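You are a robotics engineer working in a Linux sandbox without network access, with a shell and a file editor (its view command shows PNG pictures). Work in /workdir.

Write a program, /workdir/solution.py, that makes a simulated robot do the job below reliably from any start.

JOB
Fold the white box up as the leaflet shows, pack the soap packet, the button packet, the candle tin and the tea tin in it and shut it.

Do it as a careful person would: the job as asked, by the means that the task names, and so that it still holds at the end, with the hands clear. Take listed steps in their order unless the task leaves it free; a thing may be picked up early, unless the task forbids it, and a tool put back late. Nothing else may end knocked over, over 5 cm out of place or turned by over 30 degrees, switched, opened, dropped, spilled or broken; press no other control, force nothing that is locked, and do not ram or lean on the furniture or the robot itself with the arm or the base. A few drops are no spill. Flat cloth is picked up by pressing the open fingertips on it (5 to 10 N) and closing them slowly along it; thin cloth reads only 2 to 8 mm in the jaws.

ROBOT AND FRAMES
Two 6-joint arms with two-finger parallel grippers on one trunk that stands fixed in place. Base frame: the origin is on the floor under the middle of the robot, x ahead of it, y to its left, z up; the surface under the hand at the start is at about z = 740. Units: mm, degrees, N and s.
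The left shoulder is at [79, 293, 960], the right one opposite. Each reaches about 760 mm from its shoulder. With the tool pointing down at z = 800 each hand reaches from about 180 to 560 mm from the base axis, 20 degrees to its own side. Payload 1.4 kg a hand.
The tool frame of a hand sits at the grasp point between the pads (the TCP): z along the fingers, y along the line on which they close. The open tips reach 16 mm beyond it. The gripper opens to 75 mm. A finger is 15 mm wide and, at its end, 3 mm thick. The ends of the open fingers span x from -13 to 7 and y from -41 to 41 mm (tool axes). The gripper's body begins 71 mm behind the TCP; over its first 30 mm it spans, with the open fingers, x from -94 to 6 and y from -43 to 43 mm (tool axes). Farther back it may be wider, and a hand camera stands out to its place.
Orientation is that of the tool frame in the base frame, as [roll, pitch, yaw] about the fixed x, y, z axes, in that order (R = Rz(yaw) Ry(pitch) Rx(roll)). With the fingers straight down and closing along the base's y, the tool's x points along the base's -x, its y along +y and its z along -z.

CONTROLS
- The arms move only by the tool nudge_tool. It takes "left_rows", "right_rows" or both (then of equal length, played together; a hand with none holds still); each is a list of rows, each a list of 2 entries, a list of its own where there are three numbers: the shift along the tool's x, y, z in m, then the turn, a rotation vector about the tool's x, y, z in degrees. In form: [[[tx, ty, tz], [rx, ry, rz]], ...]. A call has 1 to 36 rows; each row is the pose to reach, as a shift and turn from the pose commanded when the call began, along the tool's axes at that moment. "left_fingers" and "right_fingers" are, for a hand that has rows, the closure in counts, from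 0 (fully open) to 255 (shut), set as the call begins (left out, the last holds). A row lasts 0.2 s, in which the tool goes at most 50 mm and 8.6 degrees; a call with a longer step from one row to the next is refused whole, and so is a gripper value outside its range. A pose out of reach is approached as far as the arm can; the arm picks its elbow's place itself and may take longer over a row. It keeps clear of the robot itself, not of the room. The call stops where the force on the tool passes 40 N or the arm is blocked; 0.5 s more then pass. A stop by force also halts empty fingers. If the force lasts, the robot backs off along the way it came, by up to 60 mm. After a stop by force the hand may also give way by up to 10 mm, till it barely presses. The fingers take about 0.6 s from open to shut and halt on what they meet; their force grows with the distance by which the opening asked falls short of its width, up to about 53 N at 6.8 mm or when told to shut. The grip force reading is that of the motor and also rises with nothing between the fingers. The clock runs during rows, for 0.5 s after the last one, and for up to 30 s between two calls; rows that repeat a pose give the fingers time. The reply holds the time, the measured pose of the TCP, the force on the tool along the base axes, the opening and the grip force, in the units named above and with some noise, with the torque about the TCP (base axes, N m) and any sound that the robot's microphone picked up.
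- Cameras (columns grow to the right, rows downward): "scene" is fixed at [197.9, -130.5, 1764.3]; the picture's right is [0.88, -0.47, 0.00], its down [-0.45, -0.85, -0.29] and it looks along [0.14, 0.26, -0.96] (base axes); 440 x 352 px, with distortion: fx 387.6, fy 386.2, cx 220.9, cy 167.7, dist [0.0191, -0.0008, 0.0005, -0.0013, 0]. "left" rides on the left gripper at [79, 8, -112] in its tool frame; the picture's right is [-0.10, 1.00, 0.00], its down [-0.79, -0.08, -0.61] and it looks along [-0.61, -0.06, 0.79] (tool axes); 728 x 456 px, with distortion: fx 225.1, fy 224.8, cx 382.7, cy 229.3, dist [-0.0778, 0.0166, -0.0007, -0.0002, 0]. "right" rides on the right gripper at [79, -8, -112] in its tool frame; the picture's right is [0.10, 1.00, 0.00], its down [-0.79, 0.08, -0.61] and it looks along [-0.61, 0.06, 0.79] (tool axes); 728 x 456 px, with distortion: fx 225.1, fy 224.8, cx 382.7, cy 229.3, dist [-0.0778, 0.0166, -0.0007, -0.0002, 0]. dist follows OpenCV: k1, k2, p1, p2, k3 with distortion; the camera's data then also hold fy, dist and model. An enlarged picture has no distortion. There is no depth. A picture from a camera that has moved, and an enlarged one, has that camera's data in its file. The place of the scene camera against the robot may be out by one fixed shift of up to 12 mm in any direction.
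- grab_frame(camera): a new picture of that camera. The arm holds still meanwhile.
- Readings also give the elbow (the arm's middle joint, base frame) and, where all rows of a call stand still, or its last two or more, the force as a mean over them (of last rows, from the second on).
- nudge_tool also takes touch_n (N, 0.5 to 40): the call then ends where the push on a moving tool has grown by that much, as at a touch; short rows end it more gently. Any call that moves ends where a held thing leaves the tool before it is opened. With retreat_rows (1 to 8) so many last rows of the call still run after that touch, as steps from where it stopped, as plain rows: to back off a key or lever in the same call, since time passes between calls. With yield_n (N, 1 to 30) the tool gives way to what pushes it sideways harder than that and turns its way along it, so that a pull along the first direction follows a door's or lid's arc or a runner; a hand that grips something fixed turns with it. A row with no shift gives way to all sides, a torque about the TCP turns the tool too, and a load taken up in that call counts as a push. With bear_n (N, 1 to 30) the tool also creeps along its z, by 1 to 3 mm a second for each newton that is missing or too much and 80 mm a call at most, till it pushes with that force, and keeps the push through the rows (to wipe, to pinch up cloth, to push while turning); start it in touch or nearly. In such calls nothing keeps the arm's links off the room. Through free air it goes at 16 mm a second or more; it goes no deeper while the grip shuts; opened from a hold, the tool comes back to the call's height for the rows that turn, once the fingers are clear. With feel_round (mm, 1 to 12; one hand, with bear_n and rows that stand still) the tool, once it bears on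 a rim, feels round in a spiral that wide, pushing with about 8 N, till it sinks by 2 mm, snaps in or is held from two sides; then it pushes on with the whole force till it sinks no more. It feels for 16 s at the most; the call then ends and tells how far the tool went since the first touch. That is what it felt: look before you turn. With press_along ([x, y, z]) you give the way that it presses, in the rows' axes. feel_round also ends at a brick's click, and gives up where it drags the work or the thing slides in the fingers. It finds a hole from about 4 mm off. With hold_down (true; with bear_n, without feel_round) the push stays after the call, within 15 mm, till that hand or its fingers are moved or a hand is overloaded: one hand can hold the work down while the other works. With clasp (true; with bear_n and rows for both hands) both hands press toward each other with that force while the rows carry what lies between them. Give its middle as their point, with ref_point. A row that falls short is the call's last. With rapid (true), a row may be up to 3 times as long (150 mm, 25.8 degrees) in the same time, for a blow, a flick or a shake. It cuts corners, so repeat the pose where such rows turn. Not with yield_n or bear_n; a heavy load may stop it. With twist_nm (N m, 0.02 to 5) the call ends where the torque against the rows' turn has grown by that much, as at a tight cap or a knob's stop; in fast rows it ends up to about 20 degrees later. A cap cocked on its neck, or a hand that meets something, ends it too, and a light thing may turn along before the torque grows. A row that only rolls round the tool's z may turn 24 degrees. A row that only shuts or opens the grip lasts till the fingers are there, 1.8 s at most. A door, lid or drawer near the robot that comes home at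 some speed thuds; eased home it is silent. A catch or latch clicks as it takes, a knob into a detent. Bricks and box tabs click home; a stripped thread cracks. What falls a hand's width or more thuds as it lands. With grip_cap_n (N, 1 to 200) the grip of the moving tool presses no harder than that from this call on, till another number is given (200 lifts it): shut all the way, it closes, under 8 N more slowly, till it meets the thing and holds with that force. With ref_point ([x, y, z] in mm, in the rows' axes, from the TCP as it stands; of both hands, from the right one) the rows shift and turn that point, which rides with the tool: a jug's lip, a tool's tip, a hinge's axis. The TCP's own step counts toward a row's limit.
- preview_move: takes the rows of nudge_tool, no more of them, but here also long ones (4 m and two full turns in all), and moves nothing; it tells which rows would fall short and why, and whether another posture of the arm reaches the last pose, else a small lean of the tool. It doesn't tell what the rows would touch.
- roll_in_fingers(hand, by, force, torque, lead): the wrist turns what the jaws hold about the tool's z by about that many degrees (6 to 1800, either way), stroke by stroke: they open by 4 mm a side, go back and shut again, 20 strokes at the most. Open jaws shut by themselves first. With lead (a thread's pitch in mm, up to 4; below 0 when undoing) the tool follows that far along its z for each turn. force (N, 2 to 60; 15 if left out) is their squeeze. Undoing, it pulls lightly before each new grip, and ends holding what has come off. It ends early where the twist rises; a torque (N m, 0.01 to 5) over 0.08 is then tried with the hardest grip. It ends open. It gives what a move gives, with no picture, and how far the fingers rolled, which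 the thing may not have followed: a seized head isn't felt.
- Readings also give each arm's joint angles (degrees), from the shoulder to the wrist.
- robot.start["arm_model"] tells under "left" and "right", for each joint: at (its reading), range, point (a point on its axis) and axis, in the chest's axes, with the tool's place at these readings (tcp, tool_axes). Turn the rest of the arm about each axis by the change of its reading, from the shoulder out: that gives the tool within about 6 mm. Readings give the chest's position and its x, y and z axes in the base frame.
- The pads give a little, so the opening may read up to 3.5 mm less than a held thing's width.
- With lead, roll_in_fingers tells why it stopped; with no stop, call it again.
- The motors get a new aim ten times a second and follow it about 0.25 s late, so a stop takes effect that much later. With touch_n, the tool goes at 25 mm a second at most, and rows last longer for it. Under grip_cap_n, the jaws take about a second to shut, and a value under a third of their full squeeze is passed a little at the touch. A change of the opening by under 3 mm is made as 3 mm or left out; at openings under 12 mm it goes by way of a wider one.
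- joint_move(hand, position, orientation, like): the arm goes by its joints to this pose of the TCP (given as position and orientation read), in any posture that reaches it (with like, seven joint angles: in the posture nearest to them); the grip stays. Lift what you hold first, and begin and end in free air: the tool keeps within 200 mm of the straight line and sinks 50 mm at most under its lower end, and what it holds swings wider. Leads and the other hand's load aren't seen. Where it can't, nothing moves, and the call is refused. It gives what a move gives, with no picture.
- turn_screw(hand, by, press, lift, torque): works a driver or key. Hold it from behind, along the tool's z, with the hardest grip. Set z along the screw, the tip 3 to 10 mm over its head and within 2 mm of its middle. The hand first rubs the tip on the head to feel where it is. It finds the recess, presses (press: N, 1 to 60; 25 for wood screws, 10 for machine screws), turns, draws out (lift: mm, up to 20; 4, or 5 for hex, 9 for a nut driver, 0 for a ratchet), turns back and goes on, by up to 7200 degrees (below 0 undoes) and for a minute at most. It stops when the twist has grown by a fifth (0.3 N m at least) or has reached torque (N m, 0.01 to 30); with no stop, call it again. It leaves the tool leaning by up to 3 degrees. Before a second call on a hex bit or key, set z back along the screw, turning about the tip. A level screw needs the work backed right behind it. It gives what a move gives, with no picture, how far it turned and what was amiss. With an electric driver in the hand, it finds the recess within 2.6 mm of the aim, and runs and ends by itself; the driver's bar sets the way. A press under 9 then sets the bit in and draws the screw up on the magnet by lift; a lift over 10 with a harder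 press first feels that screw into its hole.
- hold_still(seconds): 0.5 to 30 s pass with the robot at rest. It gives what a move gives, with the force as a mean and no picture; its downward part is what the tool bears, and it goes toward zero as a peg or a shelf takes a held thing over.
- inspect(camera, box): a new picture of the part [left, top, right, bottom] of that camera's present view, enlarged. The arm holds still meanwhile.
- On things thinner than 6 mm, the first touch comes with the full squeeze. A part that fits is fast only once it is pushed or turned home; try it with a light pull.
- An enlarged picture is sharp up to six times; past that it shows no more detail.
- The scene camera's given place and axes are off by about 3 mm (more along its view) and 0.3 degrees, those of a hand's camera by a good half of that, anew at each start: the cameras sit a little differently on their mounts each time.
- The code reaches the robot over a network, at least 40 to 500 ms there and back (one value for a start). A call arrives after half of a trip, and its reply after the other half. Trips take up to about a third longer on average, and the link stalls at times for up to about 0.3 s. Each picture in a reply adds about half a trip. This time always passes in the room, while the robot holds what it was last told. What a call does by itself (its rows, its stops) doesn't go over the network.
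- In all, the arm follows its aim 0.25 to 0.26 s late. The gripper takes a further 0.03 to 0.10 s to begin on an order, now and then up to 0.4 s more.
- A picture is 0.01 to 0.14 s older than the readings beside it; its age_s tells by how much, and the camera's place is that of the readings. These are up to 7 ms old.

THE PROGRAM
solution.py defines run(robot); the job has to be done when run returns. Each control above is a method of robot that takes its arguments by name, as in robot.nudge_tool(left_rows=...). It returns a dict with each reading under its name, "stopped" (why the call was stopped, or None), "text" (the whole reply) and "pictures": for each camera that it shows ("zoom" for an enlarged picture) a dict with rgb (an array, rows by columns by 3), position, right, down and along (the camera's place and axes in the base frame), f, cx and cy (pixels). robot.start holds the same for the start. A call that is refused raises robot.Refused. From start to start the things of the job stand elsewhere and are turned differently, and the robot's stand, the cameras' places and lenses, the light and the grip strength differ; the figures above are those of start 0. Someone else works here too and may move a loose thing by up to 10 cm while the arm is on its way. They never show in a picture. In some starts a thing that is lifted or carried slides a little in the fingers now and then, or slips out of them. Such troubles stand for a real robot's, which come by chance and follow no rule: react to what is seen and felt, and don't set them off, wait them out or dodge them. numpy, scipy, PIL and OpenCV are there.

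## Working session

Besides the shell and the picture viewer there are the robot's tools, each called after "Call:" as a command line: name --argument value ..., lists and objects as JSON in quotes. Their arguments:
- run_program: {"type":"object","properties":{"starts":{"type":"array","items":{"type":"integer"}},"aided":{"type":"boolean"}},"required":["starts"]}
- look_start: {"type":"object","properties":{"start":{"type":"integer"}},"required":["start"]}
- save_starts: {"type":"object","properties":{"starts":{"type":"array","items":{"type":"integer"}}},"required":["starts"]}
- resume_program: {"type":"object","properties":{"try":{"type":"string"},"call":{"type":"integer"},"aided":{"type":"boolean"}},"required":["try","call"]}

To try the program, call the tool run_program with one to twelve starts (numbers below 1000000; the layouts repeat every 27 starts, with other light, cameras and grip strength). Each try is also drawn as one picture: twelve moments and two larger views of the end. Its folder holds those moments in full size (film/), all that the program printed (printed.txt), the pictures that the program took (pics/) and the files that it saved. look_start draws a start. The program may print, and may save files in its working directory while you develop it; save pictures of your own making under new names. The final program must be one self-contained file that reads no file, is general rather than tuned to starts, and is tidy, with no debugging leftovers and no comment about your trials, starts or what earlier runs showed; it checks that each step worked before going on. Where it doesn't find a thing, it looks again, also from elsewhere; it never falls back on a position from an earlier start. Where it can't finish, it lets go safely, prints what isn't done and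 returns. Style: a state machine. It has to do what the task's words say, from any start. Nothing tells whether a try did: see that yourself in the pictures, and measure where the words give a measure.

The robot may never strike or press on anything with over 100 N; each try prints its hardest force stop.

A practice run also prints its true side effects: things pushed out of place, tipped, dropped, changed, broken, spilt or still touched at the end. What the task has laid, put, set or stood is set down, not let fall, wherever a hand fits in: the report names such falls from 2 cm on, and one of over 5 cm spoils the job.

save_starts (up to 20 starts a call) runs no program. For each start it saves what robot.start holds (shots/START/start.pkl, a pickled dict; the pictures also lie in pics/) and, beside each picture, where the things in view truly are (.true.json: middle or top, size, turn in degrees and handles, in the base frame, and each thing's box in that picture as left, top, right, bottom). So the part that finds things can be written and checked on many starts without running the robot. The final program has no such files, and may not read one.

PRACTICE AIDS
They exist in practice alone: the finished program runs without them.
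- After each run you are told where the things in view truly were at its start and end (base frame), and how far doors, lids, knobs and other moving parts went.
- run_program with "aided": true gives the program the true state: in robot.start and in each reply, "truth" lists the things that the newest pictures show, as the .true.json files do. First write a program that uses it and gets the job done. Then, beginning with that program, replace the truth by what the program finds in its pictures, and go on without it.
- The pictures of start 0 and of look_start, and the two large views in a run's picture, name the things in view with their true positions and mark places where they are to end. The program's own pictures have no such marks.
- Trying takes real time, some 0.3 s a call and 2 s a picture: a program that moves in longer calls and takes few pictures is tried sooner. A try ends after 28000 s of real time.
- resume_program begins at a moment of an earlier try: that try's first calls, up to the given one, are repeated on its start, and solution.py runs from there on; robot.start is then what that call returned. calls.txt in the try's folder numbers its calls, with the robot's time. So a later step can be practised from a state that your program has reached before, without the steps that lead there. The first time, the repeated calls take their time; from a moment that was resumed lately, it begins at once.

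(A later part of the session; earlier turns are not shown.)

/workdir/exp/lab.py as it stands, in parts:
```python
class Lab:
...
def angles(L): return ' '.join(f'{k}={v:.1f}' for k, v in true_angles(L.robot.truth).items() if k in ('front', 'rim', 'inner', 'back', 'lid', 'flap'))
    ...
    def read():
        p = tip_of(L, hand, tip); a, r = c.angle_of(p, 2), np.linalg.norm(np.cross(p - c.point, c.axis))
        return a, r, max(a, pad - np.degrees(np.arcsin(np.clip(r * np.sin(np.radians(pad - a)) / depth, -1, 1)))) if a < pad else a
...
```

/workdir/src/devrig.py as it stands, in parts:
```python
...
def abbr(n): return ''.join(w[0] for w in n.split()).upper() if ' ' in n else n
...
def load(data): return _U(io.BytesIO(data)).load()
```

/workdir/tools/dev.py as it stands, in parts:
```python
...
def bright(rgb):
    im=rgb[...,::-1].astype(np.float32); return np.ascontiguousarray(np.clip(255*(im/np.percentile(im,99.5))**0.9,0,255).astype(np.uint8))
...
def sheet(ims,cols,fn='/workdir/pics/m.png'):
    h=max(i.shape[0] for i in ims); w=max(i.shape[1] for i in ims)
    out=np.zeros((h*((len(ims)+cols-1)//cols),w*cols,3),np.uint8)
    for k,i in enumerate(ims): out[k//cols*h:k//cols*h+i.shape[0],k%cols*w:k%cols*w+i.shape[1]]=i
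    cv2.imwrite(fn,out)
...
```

```bash
cd /workdir && for e in e15 e16 e22 e23 e27 e29 e31; do echo "#### $e"; cat exp/$e.py; done; cat tools/mk.py tools/dry.py tools/dev.py tools/head.sh tools/mont.py
```

```text
#### e15
def run(robot):
    L=Lab.resume(robot,BLOB)
    carry(L,'left','candle',(323,162),0,(290,390),0); carry(L,'left','soap',(405,237),-29,(400,390),0)
    drag(L,{'left':(0,115),'right':(0,-115)},338,0,0); both(L,12)
    for hand in HANDS:
        s=SIDE[hand]; H=OTHER[hand]; park(L,H)
        pry(L,hand,hand+' side'); relook(L,hand,s*100)
        L.go(**{hand:tool((0,s*170,90),(0,s*30))})
        hold(L,H,0,-s*25,(0,-s*20),14)
        sweep(L,hand,hand+' side',140,39,wait=8,verbose=hand=='left')
        unhold(L,H)
    both(L); L.mark('sides')
    for H in HANDS:
        s=SIDE[H]; hand=OTHER[H]
        L.go(**{H:tool((60,s*170,100),(0,s*25)),hand:tool((40,-s*130,80),(0,0))})
        hold(L,H,150,s*75,(-8,s*33),force=12)
        twist(L,hand,hand+' back ear',140,flip=1,verbose=H=='left')
        twist(L,hand,H+' front ear',148,flip=-1,via=[tool((-40,0,70),(0,-s*8),s*50)],verbose=H=='left')
        L.go(**{hand:[tool((-40,0,75),(0,-s*8),s*70),tool((0,-s*130,90),(0,-s*10),0)]},spin=60)
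        unhold(L,H,70)
    both(L); L.mark('ears')
#### e16
def run(robot):
    L=Lab.resume(robot,BLOB)
    for H in HANDS:
        s=SIDE[H]; hand=OTHER[H]
        L.go(**{H:tool((60,s*170,100),(0,s*25)),hand:tool((40,-s*130,80),(0,0))})
        hold(L,H,165,s*112,(-5,s*40),force=12)
        twist(L,hand,hand+' back ear',143,flip=1,verbose=False)
        twist(L,hand,H+' front ear',153,flip=-1,via=[tool((-40,0,70),(0,-s*8),s*50)],verbose=False,r=42,low=32)
        L.go(**{hand:[tool((-40,0,75),(0,-s*8),s*70),tool((0,-s*130,90),(0,-s*10),0)]},spin=60)
        unhold(L,H,70)
    both(L); L.mark('ears')
    park(L,'left'); shift(L,'right','right',335,0,90); both(L); L.mark('across')
    park(L,'left'); pry(L,'right','rim',depth=52.5); both(L,y=-50)
    L.go(right=upright(L,(-190,0,80),(0,-30))); hold(L,'left',5,0,(0,25),20)
    sweep(L,'right','front',104,88,depth=99.5,G=30,verbose=True,step=15,leave=False); L.snap('right'); L.snap('left')
    L.mark('wall')
#### e22
def d(a): return np.array([-np.cos(np.radians(a)), 0, np.sin(np.radians(a))])
def roll_point(phi, rim, inner, rho, behind=1.5):
    return np.array([-69.2, 0, 1.4]) + 47 * d(phi) + 6.8 * d(phi + rim) + rho * d(phi + rim + inner) - (1.4 + behind) * d(phi + rim + inner + 90)
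def raise_front(L):
    hand='right'; lean=48; G=30
    L.go(right=upright(L,(-190,0,80),(0,-30)))
    T=grab(L,'left','side',(20,102),-180)
    L.go(left=pose(20*Z)@T,dwell=1)
    under(L,hand,'front',99.5,lean,G,reach=9)
    L.go(left=pose(3*Z)@T,speed=50,dwell=1); L.rig.grip({'left':36}); L.go(left=pose(45*Z)@T)
    hold(L,'left',25,0,(0,28),18); look(L,6)
    R,tip,A,F=swing(L,hand,'front',96,92,lean,G,verbose=False); L.mark('up')
    B=np.array([-67.5,0,48.4]); F=3.5
    for t,r in ((108,46),(120,46),(133,46),(148,45),(163,43),(175,42)):
        F=min(7,push_to(L,hand,R,tip,[B+r*d(t)-2.9*d(t+90)],[d(t+90)],F,f'dir {t}'))
    pts=[roll_point(90,50,5,36),roll_point(70,40,0,36),roll_point(45,33,0,36,8)]
    L.go(right=[pose(p-R@tip,R) for p in pts+[pts[-1]+[-10,0,30]]],speed=80); L.say('released',[]); look(L,3,('right',)); L.mark('over')
def cage(L):
    hand='right'; c=Crease(L.tr.box,'front'); G=34; a=L.rig.arms[hand]
    def P(p,lean,G):
        R,flip=facing(L,hand,c,lean); tip=np.array([1.5,-flip*(G/2+1.5),15]); L.tips[hand]=tip
        return pose(np.array(p,float)-R@tip,R)
    p=roll_point(48,36,0,22,12)
    L.go(right=[P(p+[-18,0,40],25,G),P(p,25,G)],gaps={hand:G},speed=100,grip_cap_n=200)
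    for t in ((70,46,3),(86,58,6),(90,76,9),(90,92,12)):
        follow(L,hand,[P(roll_point(*t,20),20,G)],f'{t}')
    for lean,z in ((14,40),(8,31),(3,21),(0,14)):
        follow(L,hand,[P((-72.5+G*np.cos(np.radians(lean))+1.5,0,z),lean,G)],f'z {z}')
    L.mark('caged')
    L.go(right=P((-38,0,14),0,G),pushes={hand:((0,0,-12),TIP)},dwell=1); L.say('press',[hand])
    L.go(right=P((-38,0,14),0,G),pushes={hand:((0,0,-12),TIP)},gaps={hand:0},dwell=5); L.say(f'shut {a.gap}',[hand]); L.mark('shut')
    L.go(right=P((-48,0,14),0,G),pushes={hand:((0,0,-24),TIP)},gaps={hand:0},grip_cap_n=12,dwell=5); L.say(f'pressed {a.gap}',[hand])
    L.rig.move({hand:a.place}); L.rig.grip({hand:70}); L.say('open',[]); L.rig.move({hand:pose(60*Z)@a.aim}); L.say('released',[])
def run(robot):
    L=Lab.resume(robot,BLOB)
    raise_front(L); cage(L); unhold(L,'left'); both(L); L.mark('tray')
#### e23
def run(robot):
    L=Lab.resume(robot,BLOB); hand='right'; look(L); park(L,'left')
    T=lambda w,v=0: tool((-63.5,v,w),(0,0),-90+45)
    L.go(right=[T(90),T(58)],gaps={hand:0},grip_cap_n=200)
    L.go(right=T(49),speed=30,pushes={hand:((0,0,-1),TIP)},dwell=1); L.say('touch',[hand])
    for F in (6,12,18,24,28):
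        L.go(right=T(50),pushes={hand:((0,0,-F),TIP)},dwell=2); L.say(f'{F}',[hand]); print([l for l in L.rig.reply['text'].split('\n') if not l.startswith(('left','right','chest','time','truth'))][:3])
    L.go(right=[T(50),T(90)]); L.say('off',[]); both(L); L.mark('tray')
#### e27
def wings(L):
    hand='right'; s=-1; H='left'; park(L,H); sync(L,hand)
    pry(L,hand,hand+' wing',goal=29,squeeze=14,slide=s*4,inward=6)
    L.go(**{hand:tool((190,s*170,90),(0,s*30))})
    hold(L,H,185,-s*10,(-12,-s*22),16)
    fold(L,hand,hand+' wing',156,32,wait=5,slide=s*4,verbose=False); unhold(L,H)
    both(L,x=360); L.mark('wings')
def flap(L):
    park(L,'left'); shift(L,'right','right',325,-60,90,u=15); both(L,y=0); park(L,'right')
    pry(L,'left','flap',goal=29,squeeze=15,press=24,inward=6)
    L.go(left=upright(L,(320,0,90),(0,30)))
    hold(L,'right',185,0,(0,-27),20)
    fold(L,'left','flap',160,32,wait=5,verbose=False)
    unhold(L,'right',90); both(L,y=0); L.mark('flap')
def lid(L):
    hand='left'; L.go(left=upright(L,(280,0,100),(0,40))); G=75
    T=grab(L,'right','side',(35,-96.5),0); L.go(right=pose(25*Z)@T,dwell=1); L.say('lifted',[])
    c=Crease(L.tr.box,'back'); R,flip=facing(L,hand,c,45); tip=np.array([1.5,flip*(G/2+1.5),14.5]); L.tips[hand]=tip
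    Q=lambda r,w: pose(c.point+r*c.out+w*Z-R@tip,R)
    L.go(left=[Q(200,50),Q(195,10)],gaps={hand:G}); L.go(left=[Q(185,3),Q(160,3)],speed=40,dwell=1); L.say('under',[hand])
    L.go(right=pose(2*Z)@T,speed=50,dwell=1); L.rig.grip({'right':36}); L.go(right=pose(45*Z)@T)
    hold(L,'right',0,0,(0,-32),18)
    c,A,a=swing2(L,hand,'back',98,160,R,tip,depth=175,T=1.0,step=14); L.say('up',[hand]); L.robot.hold_still(seconds=5)
    L.go(left=[A(t) for t in np.linspace(a,30,6)]+[Q(230,90)],speed=100); L.say('rests',[])
    unhold(L,'right',90); L.mark('lid')
def pack(L):
    for hand,name,p,yaw,uv in (('left','soap',(400,388),0,(30,-48)),('right','button',(279,-283),14,(-24,48)),('left','candle',(290,387),0,(28,48)),('right','tea',(466,-270),0,(-24,-48))):
        park(L,OTHER[hand]); to=L.tr.box.point(*uv); A=lambda q,y,z: tool((*q[:2],z),(0,0),y); top=925 if hand=='left' else 820
        L.rig.move({hand:[A(p,yaw,top),A(p,yaw,770)]},gaps={hand:66}); L.rig.move({hand:A(p,yaw,747)},speed=50,dwell=1)
        z=apply(L.rig.arms[hand].place,TIP)[2]; L.rig.grip({hand:0},grip_cap_n=12); L.rig.move({hand:L.rig.arms[hand].aim},dwell=3); g=L.rig.arms[hand].gap
        L.rig.move({hand:[A(p,yaw,top),A((300,to[1]+20),0,top),A(to,0,815),A(to,0,765)]},spin=50); L.rig.move({hand:A(to,0,z)},speed=30,dwell=1)
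        L.rig.grip({hand:g+9}); L.rig.move({hand:[A(to,0,815),A((300,to[1]+20),0,top),A((330,SIDE[hand]*290),0,top)]}); L.say(f'{name} {g}',[])
    L.mark('packed')
def close(L):
    hand='left'; H='right'; T=lambda w: upright(L,(-66,0,w),(0,-40))
    L.go(right=[T(100),T(60)],gaps={H:0},grip_cap_n=200); L.go(right=T(48),speed=30,pushes={H:((0,0,-1.0),TIP)},dwell=1); L.go(right=T(50),pushes={H:((0,0,-14),TIP)},dwell=1); L.say('held',[H])
    c=Crease(L.tr.box,'back'); R,flip=facing(L,hand,c,55); L.tips[hand]=TIP
    L.go(left=[pose(p-R@TIP,R) for p in (c.at(45,230,20),c.at(30,200),c.at(35,150))],gaps={hand:0})
    swing2(L,hand,'back',92,150,R,TIP,depth=150,T=0.5); L.say('up',[hand])
    L.tr.box=L.tr.box.folded({'back':89}); c=Crease(L.tr.box,'lid'); T=1.5
    for t in (15,30,42,54,64,72,80,86,90,92):
        T=min(8,push_to(L,hand,R,TIP,[c.at(t,103,2)],[c.onward(t)],T,f'{t}'))
    L.mark('down')
    L.go(right=[upright(L,(-66,0,50),(0,-40)),upright(L,(-110,0,100),(0,-40))])
    push_to(L,hand,R,TIP,[c.at(90,103,2)],[-Z],12,'press')
    L.go(left=[pose(c.at(90,103,h)-R@TIP,R) for h in (2,70)],speed=50); L.say('off',[]); L.robot.hold_still(seconds=10); L.say('later',[])
def run(robot):
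    L=Lab.resume(robot,BLOB)
    wings(L); flap(L); lid(L); pack(L); close(L)
#### e29
def flap(L):
    park(L,'left'); shift(L,'right','right',325,-60,90,u=15); both(L,y=0); park(L,'right')
    pry(L,'left','flap',goal=29,squeeze=15,press=24,inward=6)
    L.go(left=upright(L,(320,0,90),(0,30)))
    hold(L,'right',185,0,(0,-27),20)
    fold(L,'left','flap',106,32,wait=0,verbose=False)
    unhold(L,'right',90); both(L,y=0); L.mark('flap')
def lid(L):
    hand='left'; L.go(left=upright(L,(280,0,100),(0,40))); G=75
    T=grab(L,'right','side',(35,-96.5),0); L.go(right=pose(25*Z)@T,dwell=1); L.say('lifted',[])
    c=Crease(L.tr.box,'back'); R,flip=facing(L,hand,c,50); tip=np.array([1.5,flip*(G/2+1.5),14.5]); L.tips[hand]=tip
    Q=lambda r,w: pose(c.point+r*c.out+w*Z-R@tip,R)
    L.go(left=[Q(200,50),Q(195,10)],gaps={hand:G}); L.go(left=[Q(185,3),Q(160,3)],speed=40,dwell=1); L.say('under',[hand])
    L.go(right=pose(2*Z)@T,speed=50,dwell=1); L.rig.grip({'right':36}); L.go(right=pose(45*Z)@T)
    hold(L,'right',0,0,(0,-32),18)
    c,A,a=swing2(L,hand,'back',98,160,R,tip,depth=175,T=1.0,step=14,verbose=False); L.say('up',[hand]); L.robot.hold_still(seconds=5)
    L.go(left=[A(t) for t in np.linspace(a,30,6)]+[Q(230,90)],speed=100); L.say('rests',[])
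    unhold(L,'right',90); L.mark('lid')
def pack(L):
    for hand,name,p,yaw,uv in (('left','soap',(400,388),0,(30,-48)),('right','button',(279,-283),14,(-24,48)),('left','candle',(290,387),0,(28,48)),('right','tea',(466,-270),0,(-24,-48))):
        park(L,OTHER[hand]); to=L.tr.box.point(*uv); A=lambda q,y,z: tool((*q[:2],z),(0,0),y); top=925 if hand=='left' else 820
        L.rig.move({hand:[A(p,yaw,top),A(p,yaw,830)]},gaps={hand:66}); L.snap(hand); p=([t['centre'] for t in L.robot.truth if t['name'].startswith(name)]+[p])[0]
        L.rig.move({hand:[A(p,yaw,800),A(p,yaw,770)]}); L.rig.move({hand:A(p,yaw,747)},speed=50,dwell=1)
        z=apply(L.rig.arms[hand].place,TIP)[2]; L.rig.grip({hand:0},grip_cap_n=12); L.rig.move({hand:L.rig.arms[hand].aim},dwell=3); g=L.rig.arms[hand].gap
        L.rig.move({hand:[A(p,yaw,top),A((300,to[1]+20),0,top),A(to,0,815),A(to,0,765)]},spin=50); L.rig.move({hand:A(to,0,z)},speed=30,dwell=1)
        L.rig.grip({hand:g+9}); L.rig.move({hand:[A(to,0,815),A((300,to[1]+20),0,top),A((330,SIDE[hand]*290),0,top)]}); L.say(f'{name} {g}',[])
    L.mark('packed')
def close(L):
    hand='left'; H='right'; T=lambda u,w: upright(L,(u,0,w),(0,-50)); L.tips[H]=TIP
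    L.go(right=[T(-65,100),T(-65,60)],gaps={H:0},grip_cap_n=200); L.go(right=T(-65,48),speed=30,pushes={H:((0,0,-1.0),TIP)},dwell=1); L.go(right=T(-65,50),pushes={H:((0,0,-12),TIP)},dwell=1); L.say('held',[H])
    c=Crease(L.tr.box,'back'); R,flip=facing(L,hand,c,55); L.tips[hand]=TIP; P=lambda p: pose(p-R@TIP,R)
    L.go(left=[P(c.at(40,250)),P(c.at(22,210)),P(c.at(26,150))],gaps={hand:0})
    L.go(left=[P(c.at(t,150,2)) for t in (45,60,75,90)],speed=70,pushes={hand:([f*c.onward(t) for t,f in ((45,.3),(60,.5),(75,.8),(90,1.2))],TIP)})
    L.tr.box=L.tr.box.folded({'back':90}); c=Crease(L.tr.box,'lid'); ts=(15,30,42,56)
    L.go(left=[P(c.at(t,103,2)) for t in ts],speed=60,pushes={hand:([1.8*c.onward(t) for t in ts],TIP)},dwell=1); L.say('over',[hand]); L.mark('over')
    lid=c.angle_of(tip_of(L,hand,TIP),2); f0=L.tr.box.angles['flap']; print('reads',lid,f0)
    def on(l,f,h=2):
        k=Crease(L.tr.box.folded({'lid':l}),'flap'); p=k.at(f,27,h); return T(p[0],p[2]),k.onward(f)
    L.go(right=[T(-65,50),T(-110,75),T(-105,135),on(lid,f0,12)[0]]); L.go(right=on(lid+2,f0+4)[0],speed=30,pushes={H:((0,0,-1.0),TIP)},dwell=1); L.say('taken',[H])
    L.go(left=[P(c.at(lid,103,25)),P(np.array([95,0,90])),P(np.array([88,0,36]))]); L.go(left=P(np.array([72.5,0,36])),speed=30,dwell=1); L.say('backed')
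    for l,f in ((62,75),(66,92),(67,106),(72,106),(78,104)):
        p,n=on(l,f); F=3.8*(f-f0)/(104-f0)*n[0]
        L.go(right=p,left=P(np.array([72.5,0,36])),speed=30,pushes={H:((F+0.4,0,-1.2),TIP),hand:((-F,0,0),TIP)},dwell=1); L.say(f'{l} {f}')
    L.mark('tucked')
    L.go(right=[T(-75,60),T(-150,130)],left=P(np.array([72.5,0,36]))); L.say('away',[])
    L.go(left=[P(np.array([95,0,50])),P(np.array([80,0,110])),P(c.at(74,103,10))])
    for t,f in ((82,3),(90,3),(90,8)):
        L.go(left=P(c.at(t,103,2)),pushes={hand:((0,0,-f),TIP)},speed=30,dwell=1); L.say(f'{t} {f}',[hand])
    L.mark('shut')
    L.go(left=[P(c.at(90,103,h)) for h in (2,130)],speed=80); L.say('off',[])
    for k in (5,25,30): L.robot.hold_still(seconds=k); print(angles(L))
def run(robot):
    L=Lab.resume(robot,BLOB)
    flap(L); lid(L); pack(L); close(L)
#### e31
def close(L):
    hand='left'; H='right'; v=0; T=lambda u,w: upright(L,(u,v,w),(0,-50)); L.tips[H]=TIP
    L.go(right=[T(-65,100),T(-65,60)],gaps={H:0},grip_cap_n=200); L.go(right=T(-65,48),speed=30,pushes={H:((0,0,-1.0),TIP)},dwell=1); L.go(right=T(-65,50),pushes={H:((0,0,-12),TIP)},dwell=1)
    c=Crease(L.tr.box,'back'); R,flip=facing(L,hand,c,55); L.tips[hand]=TIP; P=lambda p: pose(p+v*Y-R@TIP,R)
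    L.go(left=[P(c.at(40,250)),P(c.at(22,210)),P(c.at(26,150))],gaps={hand:0})
    L.go(left=[P(c.at(t,150,2)) for t in (45,60,75,90)],speed=70,pushes={hand:([f*c.onward(t) for t,f in ((45,.3),(60,.5),(75,.8),(90,1.2))],TIP)})
    L.tr.box=L.tr.box.folded({'back':90}); c=Crease(L.tr.box,'lid'); ts=(15,30,44,58)
    L.go(left=[P(c.at(t,103,2)) for t in ts],speed=60,pushes={hand:([1.8*c.onward(t) for t in ts],TIP)},dwell=1); L.say('over',[hand])
    lid=c.angle_of(tip_of(L,hand,TIP),6); f0=L.tr.box.angles['flap']; print('reads',lid,f0)
    tip=np.array([1.5,-37.5,15.5]); L.tips[H]=tip; RH=upright(L,(0,0,0),(0,-6))[:3,:3]; I=L.tr.box.place[:3,:3].T
    on=lambda l,f,h=0,r=28: Crease(L.tr.box.folded({'lid':l}),'flap').at(f,r,h)
    Q=lambda p: pose(p-40*Y-RH@tip,RH)
    L.go(right=[T(-65,50),T(-110,75),T(-115,150)]); L.mark('over')
    L.go(right=[Q(on(lid,f0,25)+[-10,0,0]),Q(on(lid,f0,12))],gaps={H:75}); L.go(right=Q(on(lid+4,f0+6)),speed=30,dwell=1); L.say('taken',[H])
    B=np.array([72.5,-40,36]); L.go(left=[P(c.at(lid,103,25)),P(np.array([110,0,100])),P(B+[16,0,0])]); L.go(left=P(B),speed=30,dwell=1); L.say('backed')
    for l,f in ((63,76),(66,88),(67,98),(67,106),(68,106),(73,106),(76,106)):
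        F=np.clip(I@L.rig.arms[H].push(tip),-5,5)*[1,0,1]; F[0]+=0.5*(f<107 and l<68)
        L.go(right=Q(on(l,f)),left=P(B),speed=30,pushes={H:(F,tip),hand:((-F[0],0,0),TIP)},dwell=1); L.say(f'{l} {f}')
    L.mark('tucked')
    up=np.array([1.5,37.5,15.5]); L.tips[H]=up; R2=upright(L,(0,0,0),(0,0))[:3,:3]; U=lambda t: pose(c.at(t,80)-40*Y-R2@up,R2)
    L.go(right=U(76),left=P(B),speed=30,dwell=1); L.say('upper',[H])
    for t,f in ((84,3),(90,3),(90,8)):
        L.go(right=U(t),pushes={H:((0,0,-f),up)},speed=30,dwell=1); L.say(f'{t} {f}',[H])
    L.mark('shut')
    L.go(right=[U(90),pose([0,0,130])@U(90)],left=[P(B),P(B+[80,0,40])],speed=80); L.say('off',[])
    for k in (5,25,30): L.robot.hold_still(seconds=k); print(angles(L))
def run(robot):
    L=Lab.resume(robot,BLOB); close(L)
# mk.py exp_file [mark_file]: build solution.py for an experiment
import sys,base64,pickle,os
mods=os.environ.get('MODS','geom model view arm track fold').split()
s=''.join(open(f'/workdir/src/{n}.py').read() for n in mods+['devrig'])+open('/workdir/exp/lab.py').read()+'\n'
if len(sys.argv)>2: s+='BLOB=%r\n'%base64.b64encode(open(sys.argv[2],'rb').read()).decode()
open('/workdir/solution.py','w').write(s+open(sys.argv[1]).read())
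# dry run of an experiment without physics: checks reach and rough body clearance.  dry.py exp mark
import sys
exec(open('/workdir/tools/dev.py').read()); exec(open('/workdir/exp/lab.py').read())
def clear(a,q):
    T,pts,_=a.chain(q); d=lambda p: np.hypot(max(p[0]-150,0),max(p[2]-840,0))
    return min(d(apply(T,[79,0,-112]))-42,d(apply(T,[-94,0,-70]))-50,d(pts[4])-68,d(pts[3])-85,d(T[:3,3])-30)
class Fake:
    Refused=Exception; start={'truth':[]}
    def preview_move(s,**k): return {'text':''}
    def hold_still(s,**k): return {'truth':[]}
def fmove(self,paths,speed=150.,spin=35.,gaps=None,dwell=0,pushes=None,**o):
    paths={h:p if isinstance(p,list) else [p] for h,p in paths.items()}
    for h,g in (gaps or {}).items(): paths.setdefault(h,[self.arms[h].aim]); self.arms[h].gap=max(g,2) if 'grip_cap_n' not in o or g<5 else g+11
    try: plan=self.plan(paths,speed,spin,pushes or {})
    except Failure as e: print('WARN',e); plan={}
    for h,qs in plan.items():
        a=self.arms[h]; c=min(clear(a,q+st) for q,st in qs); room=min(min((q+st-a.low).min(),(a.high-q-st).min()) for q,st in qs)
        if c<8 or room<6 or min(a.solve(a.chain(q+st)[0],q)[1] for q,st in qs[-1:])<0: print(f'   WARN {h} clearance {c:.0f} room {room:.0f}',qs[-1][0].round(),a.chain(qs[-1][0])[0][:3,3].round())
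        a.played(qs); a.q=qs[-1][0]
    self.reply={'left_finger_force':0,'right_finger_force':0,'text':''}
Rig.move=fmove
Lab.say=lambda s,l,h=None: print(l) if not l.startswith(' ') else None; Lab.mark=lambda s,n:None
Lab.snap=lambda *a,**k:None; sync=lambda *a:None
look=lambda *a,**k:None
BLOB=base64.b64encode(open(sys.argv[2],'rb').read())
exec(open(sys.argv[1]).read()); run(Fake())
import sys,pickle,glob,json,os
_src=''.join(open(f'/workdir/src/{n}.py').read() for n in os.environ.get('MODS','geom model view arm track fold devrig').split())
exec(compile(_src,'lib','exec'))
np.set_printoptions(precision=1,suppress=True,linewidth=170)
def read_pose(r,h): return pose(r[h+'_position'],Rotation.from_euler('xyz',r[h+'_orientation'],degrees=True).as_matrix())
def bright(rgb):
    im=rgb[...,::-1].astype(np.float32); return np.ascontiguousarray(np.clip(255*(im/np.percentile(im,99.5))**0.9,0,255).astype(np.uint8))
def overlay(view,box,sc=1.0,hid=True):
    im=cv2.resize(bright(view.rgb),None,fx=sc,fy=sc,interpolation=cv2.INTER_CUBIC)
    if hid:
        cs,_=cv2.findContours(cv2.resize(view.hidden,None,fx=sc,fy=sc),cv2.RETR_LIST,cv2.CHAIN_APPROX_NONE); cv2.drawContours(im,cs,-1,(0,200,200),1)
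    o=outline_points(box,view)
    for p,c in zip(view.project(o[2]),o[5]):
        if np.isfinite(p[0]): cv2.circle(im,tuple(np.round(((p+0.5)*sc-0.5)*16).astype(int).tolist()),16,(255,0,0) if c else (0,0,255),-1,cv2.LINE_AA,4)
    return im
def sheet(ims,cols,fn='/workdir/pics/m.png'):
    h=max(i.shape[0] for i in ims); w=max(i.shape[1] for i in ims)
    out=np.zeros((h*((len(ims)+cols-1)//cols),w*cols,3),np.uint8)
    for k,i in enumerate(ims): out[k//cols*h:k//cols*h+i.shape[0],k%cols*w:k%cols*w+i.shape[1]]=i
    cv2.imwrite(fn,out)
def true_box(truth):
    b=[t for t in truth if t['name']=='white box'][0]
    return Box(pose([*b['centre'][:2],740],turn([0,0,b['yaw']+90])))
#!/bin/bash
# the part of the last run's printout that the reply does not show
f=$(ls -d /workdir/runs/* | tail -1)/printed.txt; n=$(wc -c < $f); [ $n -gt 3000 ] && head -c $((n-2950)) $f | cut -c1-${1:-170}; echo
import sys,cv2,numpy as np,glob
# usage: mont.py cols scale files...
cols=int(sys.argv[1]); sc=float(sys.argv[2]); fs=sys.argv[3:]
ims=[]
for f in fs:
    im=cv2.imread(f).astype(np.float32); im=np.clip(255*(im/np.percentile(im,99.5))**0.7,0,255).astype(np.uint8)
    im=cv2.resize(im,None,fx=sc,fy=sc,interpolation=cv2.INTER_AREA if sc<1 else cv2.INTER_CUBIC)
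    cv2.putText(im,f.split('/')[-1][:-4],(3,14),0,0.5,(0,255,255),1); ims.append(im)
h=max(i.shape[0] for i in ims); w=max(i.shape[1] for i in ims)
out=np.zeros((h*((len(ims)+cols-1)//cols),w*cols,3),np.uint8)
for k,i in enumerate(ims): out[k//cols*h:k//cols*h+i.shape[0],k%cols*w:k%cols*w+i.shape[1]]=i
cv2.imwrite('/workdir/pics/m.png',out)
```

```bash
cd /workdir
ls shots | tr '\n' ' '; ls shots/1 shots/1/pics; cat shots/1/pics/*scene.true.json | head -c 2500; ls runs | tail -5; python3 tools/mont.py 4 1 $(for i in 1 2 3 5 7 9 11 13 17 19 23 25; do ls shots/$i/pics/*scene.png; done)
```

```text
0 1 10 11 12 13 14 15 16 17 18 19 2 20 21 22 23 24 25 26 27 28 3 4 5 54 55 6 7 8 9 shots/1:
pics
start.pkl

shots/1/pics:
000_left.json
000_left.png
000_left.true.json
000_right.json
000_right.png
000_right.true.json
000_scene.json
000_scene.png
000_scene.true.json
{"time_s": 0.0, "things": [{"name": "white box", "centre": [459.0, -25.0, 741.0], "size": [193.0, 138.0, 3.0], "yaw": 140.0, "tilt": 0, "foot_top_z": [740.0, 743.0], "box": [122, 146, 202, 225]}, {"name": "soap packet", "centre": [450.0, 264.0, 749.0], "size": [62.0, 40.0, 19.0], "yaw": -66.0, "tilt": 0, "foot_top_z": [740.0, 759.0], "box": [120, 283, 141, 308]}, {"name": "white box inside", "top": [458.0, -26.0, 743.0], "size": [166.0, 101.0], "yaw": 140.0}, {"name": "button packet", "centre": [474.0, -300.0, 749.0], "size": [56.0, 38.0, 18.0], "yaw": -106.0, "tilt": 0, "foot_top_z": [740.0, 758.0], "box": [174, 92, 186, 107]}, {"name": "candle tin", "centre": [302.0, 283.0, 750.0], "size": [46.0, 46.0, 20.0], "yaw": 88.0, "tilt": 0, "foot_top_z": [740.0, 760.0], "box": [175, 312, 191, 328]}, {"name": "tea tin", "centre": [233.0, -318.0, 750.0], "size": [44.0, 44.0, 20.0], "yaw": -123.0, "tilt": 0, "foot_top_z": [740.0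, 760.0], "box": [258, 102, 274, 118]}, {"name": "white box right front ear", "centre": [428.0, 125.0, 741.0], "handles": [[446.0, 140.0, 741.0]], "moves": "turns", "axis": [0.77, -0.64, 0.0], "pivot": [409.0, 103.0, 741.0], "now": -0.0, "shut_open": [90.0, 0.0]}, {"name": "white box right side", "centre": [367.0, 52.0, 741.0], "moves": "turns", "axis": [0.64, 0.77, 0.0], "pivot": [385.0, 37.0, 741.0], "now": 0.0, "shut_open": [90.0, 0.0], "box": [166, 200, 212, 240]}, {"name": "white box lid", "centre": [344.0, -163.0, 741.0], "moves": "turns", "axis": [-0.77, 0.64, 0.0], "pivot": [385.0, -114.0, 741.0], "now": -0.0, "shut_open": [90.0, 0.0], "box": [179, 114, 254, 189]}, {"name": "white box right lid wing", "centre": [258.0, -95.0, 741.0], "handles": [[240.0, -95.0, 741.0]], "moves": "turns", "axis": [0.64, 0.77, 0.0], "pivot": [273.0, -104.0, 741.0], "now": 0.0, "shut_open": [90.0, 0.0], "box": [218, 164, 255, 191]}, {"name": "white box lid flap", "centre": [290.0, -227.0, 741.0], "handles": [[283.0, -236.0, 741.0]], "moves": "turns", "axis": [-0.77, 0.64, 0.0], "pivot": [303.0, -212.0, 741.0], "now": 0.0, "shut_open": [90.0, 0.0], "box": [216, 113, 260, 161]}, {"name": "white box back wall", "centre": [400.0, -96.0, 741.0], "moves": "turns", "axis": [-0.77, 0.64, 0.0], "pivot": [415.0, -78.0, 741.0], "now": -0.0, "shut_open": [90.0, 0.0], "box": [164, 137, 217, 199]}, {"name": "white box right back ear", "centre": [308.0, -19.0, 741.0], "handles": [[298.0, -37.0, 741.0]], "moves": "turns", "axis": [-0.77, 0.64, 0.0], "pivot": [324.0, 2.0043_start20
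044_start20
045_start20
046_start20
047_start20
```

View /workdir/pics/m.png

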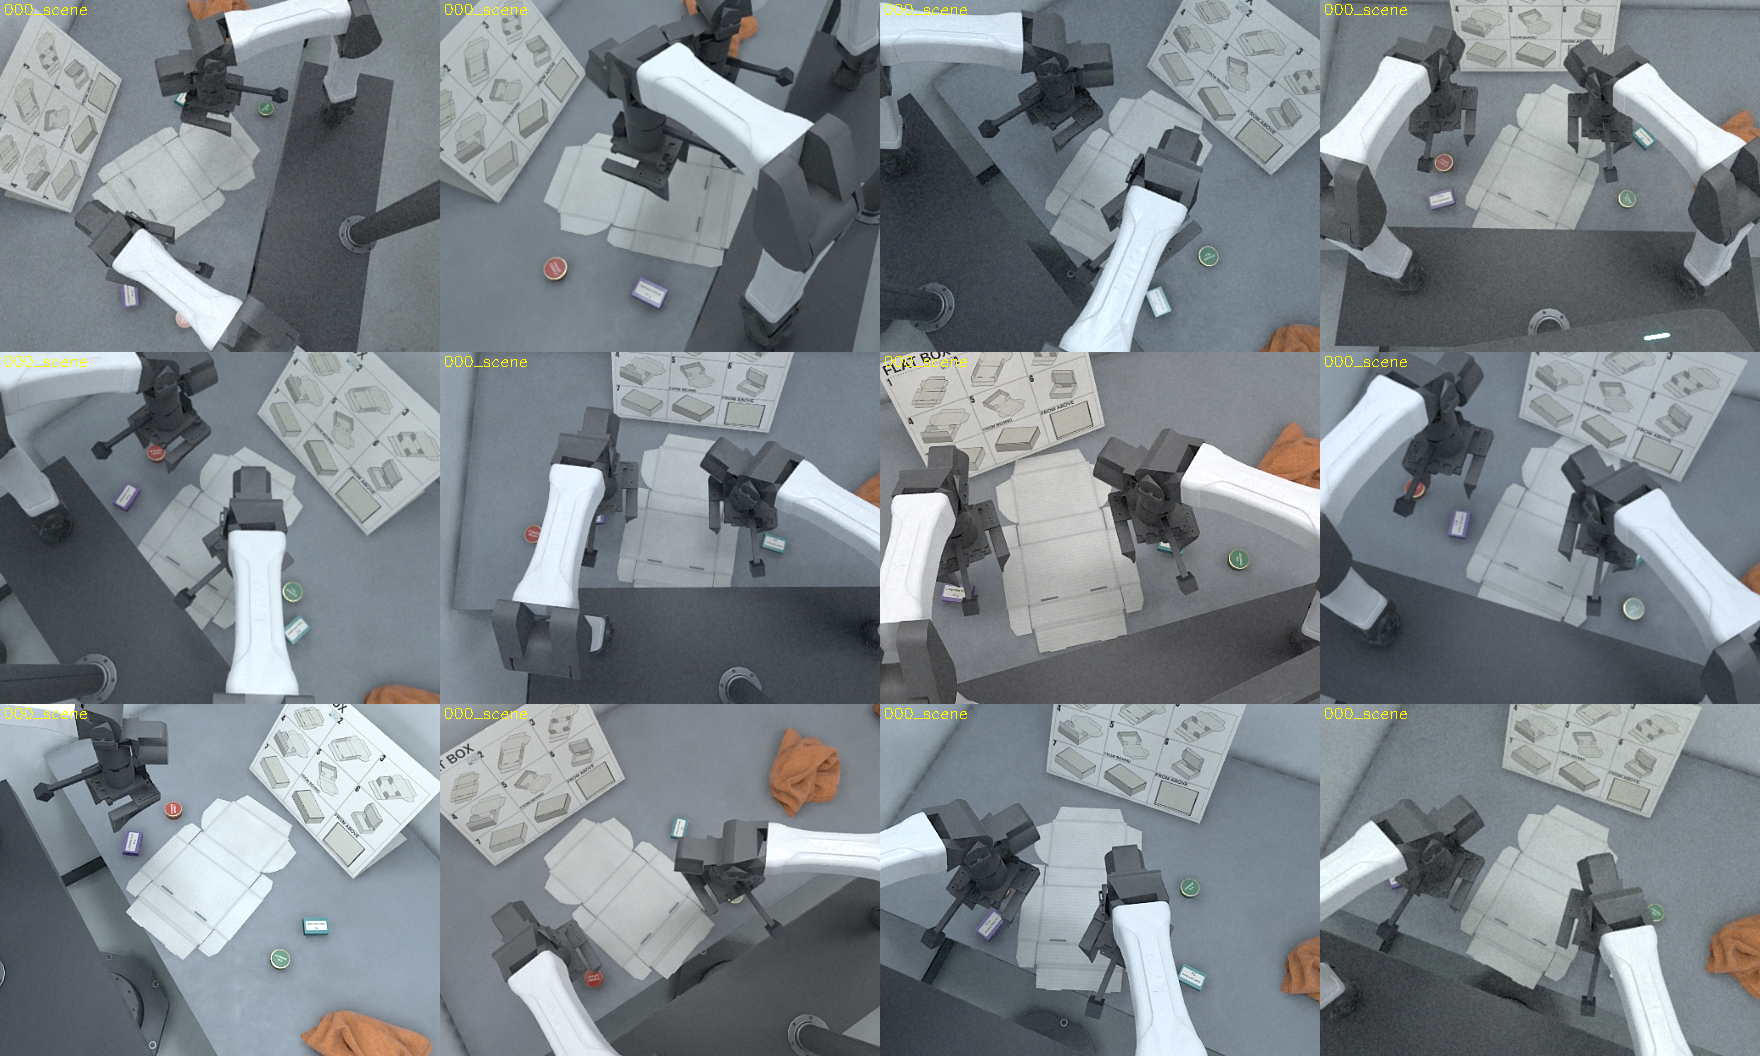

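```bash
cd /workdir && cat > tools/looks.py <<'E'
exec(open('/workdir/tools/dev.py').read())
def looks(pat='runs/*/look_*.pkl'):
    for f in sorted(glob.glob('/workdir/'+pat), key=lambda f:(f.split('/')[-2], int(f.split('_')[-1][:-4]))):
        yield f[14:], load(open(f,'rb').read())
E
python3 - <<'E'
exec(open('/workdir/tools/looks.py').read())
for f,(tr,views,t,b) in looks():
    print(f,[v.camera[0] for v in views],b and (b['centre'][:2],b['yaw']+90),' '.join(f'{abbr(k)}={v:.0f}' for k,v in sorted(tr.box.angles.items()) if abs(v)>1))
E
```

```text
021_start20/look_114.pkl ['l', 'r'] ([367.0, -52.0], -1.0) LBE=-3 LFE=-3 LS=80 RBE=-20 RFE=-18 RS=76
021_start20/look_140.pkl ['l', 'r'] ([351.0, -49.0], -6.0) front=1 LBE=-3 LFE=-3 LS=80 RBE=2 RS=86
021_start20/look_166.pkl ['l', 'r'] ([341.0, -54.0], -4.0) LBE=2 LFE=1 LS=80 RBE=2 RS=86
022_start20/look_114.pkl ['l', 'r'] ([367.0, -52.0], -1.0) LBE=-3 LFE=-3 LS=80 RBE=-20 RFE=-18 RS=76
022_start20/look_148.pkl ['l', 'r'] ([367.0, -53.0], -1.0) LBE=-3 LFE=-3 LS=80 RBE=-20 RFE=-18 RS=76
022_start20/look_182.pkl ['l', 'r'] ([367.0, -53.0], -1.0) LBE=-3 LFE=-3 LS=80 RBE=-20 RFE=-18 RS=76
025_start20/look_47.pkl ['l', 'r'] ([367.0, -47.0], -2.0) LS=9 RS=8
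025_start20/look_141.pkl ['l', 'r'] ([371.0, -69.0], -2.0) LS=33 RBE=1 RS=6
026_start20/look_47.pkl ['l', 'r'] ([367.0, -47.0], -2.0) LS=9 RS=8
026_start20/look_78.pkl ['r'] ([369.0, -56.0], -2.0) LS=27 RS=8
026_start20/look_111.pkl ['r'] ([369.0, -58.0], -2.0) LS=71 RS=8
026_start20/look_140.pkl ['r'] ([369.0, -56.0], -2.0) LS=71 RS=16
026_start20/look_176.pkl ['l', 'r'] ([369.0, -57.0], -3.0) LS=71 RS=16
027_start20/look_36.pkl ['l', 'r'] ([345.0, -30.0], 0.0) 
027_start20/look_57.pkl ['r'] ([345.0, -30.0], 0.0) LS=6
027_start20/look_76.pkl ['r'] ([346.0, -35.0], 0.0) LS=12
027_start20/look_102.pkl ['r'] ([347.0, -50.0], 3.0) LS=20
028_start20/look_70.pkl ['l', 'r'] ([341.0, -6.0], 0.0) 
028_start20/look_89.pkl ['l'] ([341.0, -5.0], 0.0) LS=6
028_start20/look_149.pkl ['r'] ([341.0, -6.0], 0.0) LS=81 RS=5
028_start20/look_194.pkl ['l', 'r'] ([341.0, -6.0], 0.0) LBE=-1 LFE=-1 LS=81 RS=82
031_start20/look_274.pkl ['l', 'r'] ([342.0, -5.0], 0.0) LBE=75 LFE=80 LS=80 RBE=75 RFE=80 RS=82
031_start20/look_290.pkl ['l', 'r'] ([336.0, -1.0], 89.0) LBE=75 LFE=80 LS=79 RBE=75 RFE=80 RS=82
031_start20/look_310.pkl ['l', 'r'] ([335.0, -2.0], 89.0) LBE=75 LFE=80 LS=79 RBE=75 RFE=80 RS=82
032_start20/look_310.pkl ['l', 'r'] ([336.0, -3.0], 89.0) LBE=75 LFE=80 LS=79 RBE=75 RFE=80 RS=82
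035_start20/look_331.pkl ['r'] ([337.0, 5.0], 88.0) front=46 inner=1 LBE=75 LFE=80 LS=79 RBE=75 RFE=90 RS=92 rim=1
035_start20/look_385.pkl ['l', 'r'] ([331.0, -57.0], 91.0) front=85 inner=106 LBE=75 LFE=89 LS=89 RBE=75 RFE=89 RS=89 rim=32
036_start20/look_290.pkl ['l', 'r'] ([327.0, -61.0], 89.0) LBE=75 LFE=80 LS=79 RBE=75 RFE=80 RS=82
036_start20/look_331.pkl ['r'] ([329.0, -54.0], 88.0) front=46 inner=1 LBE=75 LFE=80 LS=79 RBE=76 RFE=90 RS=92 rim=1
036_start20/look_385.pkl ['l', 'r'] ([331.0, -54.0], 87.0) front=52 inner=60 LBE=75 LFE=80 LS=81 RBE=75 RFE=81 RS=82 rim=44
037_start20/look_318.pkl ['l', 'r'] ([329.0, 5.0], 90.0) front=3 LBE=75 LFE=80 LS=81 RBE=75 RFE=80 RS=82
037_start20/look_345.pkl ['r'] ([329.0, 5.0], 90.0) front=53 inner=6 LBE=75 LFE=81 LS=81 RBE=75 RFE=82 RS=82 rim=30
037_start20/look_383.pkl ['l', 'r'] ([324.0, 27.0], 90.0) front=90 inner=107 LBE=75 LFE=90 LS=81 RBE=74 RFE=90 RS=88 rim=72
038_start20/look_385.pkl ['l', 'r'] ([324.0, 27.0], 90.0) front=90 inner=107 LBE=75 LFE=90 LS=81 RBE=74 RFE=90 RS=88 rim=72
038_start20/look_407.pkl ['l', 'r'] ([323.0, 25.0], 90.0) front=89 inner=85 LBE=74 LFE=90 LS=90 RBE=74 RFE=90 RS=90 rim=94
039_start20/look_425.pkl ['l', 'r'] ([250.0, 1.0], 1.0) front=89 inner=85 LBE=74 LFE=90 LS=90 RBE=74 RFE=90 RS=91 rim=94
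040_start20/look_426.pkl ['l', 'r'] ([250.0, 2.0], 0.0) front=89 inner=85 LBE=74 LFE=90 LS=90 RBE=74 RFE=90 RS=90 rim=94
040_start20/look_540.pkl ['l', 'r'] ([251.0, 3.0], 0.0) front=89 inner=85 LBE=74 LFE=90 LS=90 LW=103 RBE=74 RFE=90 RS=90 RW=27 rim=94
040_start20/look_558.pkl ['l', 'r'] ([329.0, -59.0], 90.0) front=89 inner=85 LBE=74 LFE=90 LS=90 LW=103 RBE=74 RFE=90 RS=90 RW=27 rim=94
040_start20/look_614.pkl ['l', 'r'] ([329.0, -55.0], 90.0) flap=79 front=89 inner=85 LBE=74 LFE=90 LS=90 LW=102 RBE=74 RFE=90 RS=90 RW=28 rim=94
041_start20/look_426.pkl ['l', 'r'] ([250.0, 2.0], 0.0) front=89 inner=85 LBE=74 LFE=90 LS=90 RBE=74 RFE=90 RS=90 rim=94
041_start20/look_558.pkl ['l', 'r'] ([250.0, 3.0], 0.0) front=89 inner=85 LBE=74 LFE=90 LS=90 LW=97 RBE=74 RFE=90 RS=90 rim=94
041_start20/look_576.pkl ['l', 'r'] ([329.0, -57.0], 89.0) front=89 inner=85 LBE=74 LFE=90 LS=90 LW=97 RBE=74 RFE=90 RS=90 rim=94
041_start20/look_649.pkl ['l', 'r'] ([329.0, -53.0], 89.0) flap=99 front=89 inner=85 LBE=74 LFE=90 LS=90 LW=97 RBE=74 RFE=90 RS=90 rim=94
042_start20/look_667.pkl ['l', 'r'] ([251.0, 5.0], 1.0) front=89 inner=85 LBE=90 LFE=90 LS=90 LW=97 RBE=89 RFE=90 RS=90 rim=94
042_start20/look_685.pkl ['l', 'r'] ([329.0, -59.0], 90.0) front=89 inner=85 LBE=90 LFE=90 LS=90 LW=97 RBE=89 RFE=90 RS=90 rim=94
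042_start20/look_760.pkl ['l', 'r'] ([330.0, -55.0], 90.0) flap=98 front=89 inner=85 LBE=90 LFE=90 LS=90 LW=97 RBE=89 RFE=90 RS=90 rim=94
043_start20/look_751.pkl ['l', 'r'] ([252.0, 4.0], 1.0) front=89 inner=85 LBE=90 LFE=90 LS=90 LW=97 RBE=89 RFE=90 RS=90 RW=95 rim=94
043_start20/look_769.pkl ['l', 'r'] ([325.0, -60.0], 89.0) front=89 inner=85 LBE=90 LFE=90 LS=90 LW=97 RBE=89 RFE=90 RS=90 RW=95 rim=94
043_start20/look_846.pkl ['l', 'r'] ([325.0, -58.0], 90.0) flap=97 front=89 inner=85 LBE=90 LFE=90 LS=90 LW=97 RBE=89 RFE=90 RS=90 RW=95 rim=94
045_start20/look_769.pkl ['l', 'r'] ([325.0, -60.0], 90.0) front=89 inner=85 LBE=90 LFE=90 LS=90 LW=97 RBE=89 RFE=90 RS=90 RW=95 rim=94
045_start20/look_835.pkl ['l', 'r'] ([325.0, -58.0], 90.0) flap=57 front=89 inner=85 LBE=90 LFE=90 LS=90 LW=97 RBE=89 RFE=90 RS=90 RW=95 rim=94
```

```bash
cd /workdir && python3 - <<'E'
exec(open('/workdir/tools/looks.py').read())
ims=[]
for f in ['028_start20/look_194','031_start20/look_274','037_start20/look_345','038_start20/look_407','043_start20/look_751','045_start20/look_835']:
    tr,views,t,b=load(open(f'runs/{f}.pkl','rb').read())
    ims.append(bright(views[0].rgb))
sheet(ims,2)
E
```

```text
(no output)
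```

View /workdir/pics/m.png

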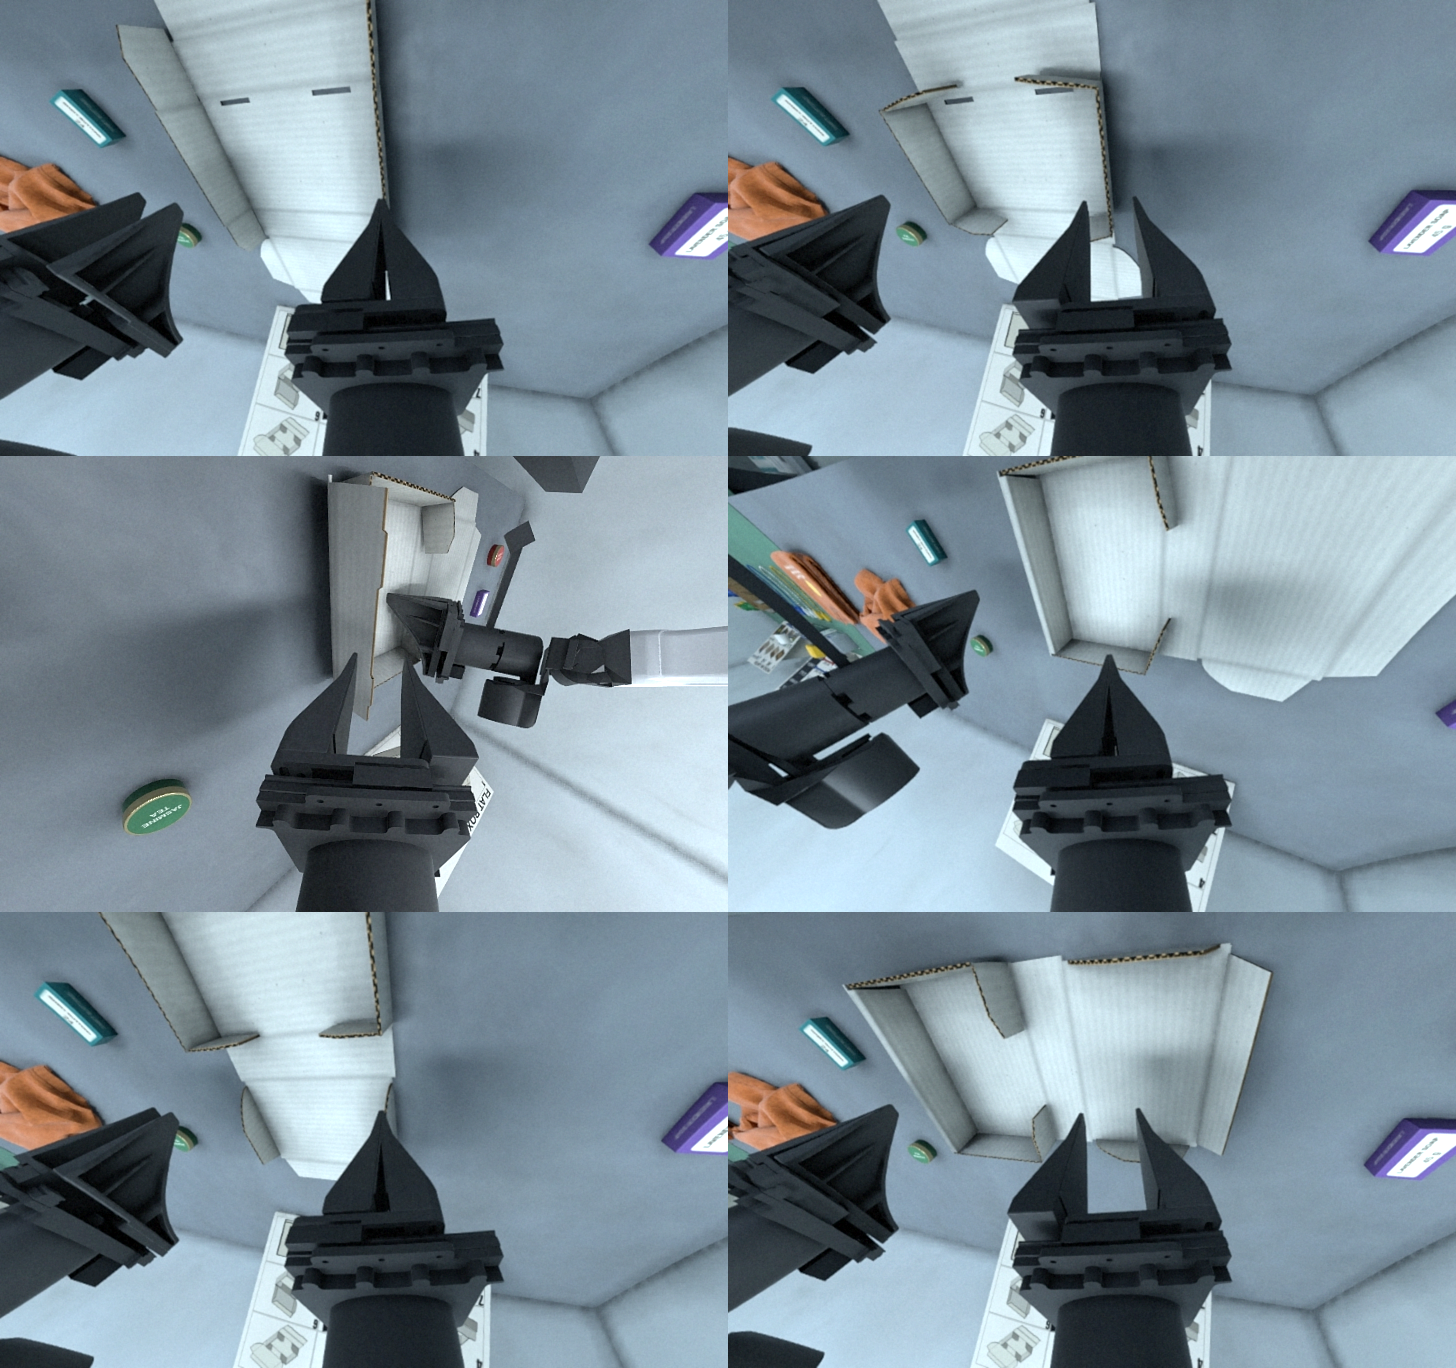

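```bash
cd /workdir && python3 - <<'E'
exec(open('/workdir/tools/looks.py').read())
ims=[]
rg=[load(open(f'runs/{f}.pkl','rb').read())[1][k].rgb for f,k in [('031_start20/look_274',1),('045_start20/look_835',0)]]
for s in (2,3,11,17): rg.append(pickle.load(open(f'shots/{s}/start.pkl','rb'))['pictures']['left' if s%2 else 'right']['rgb'])
for rgb in rg:
    b=np.log(cv2.GaussianBlur(rgb.astype(np.float32),(0,0),0.8)+6); w=b[...,0]-b[...,2]; w-=np.median(w)
    ims.append(cv2.cvtColor(np.clip(70+w*500,0,255).astype(np.uint8),cv2.COLOR_GRAY2BGR)[:330])
sheet(ims,2)
E
```

```text
(no output)
```

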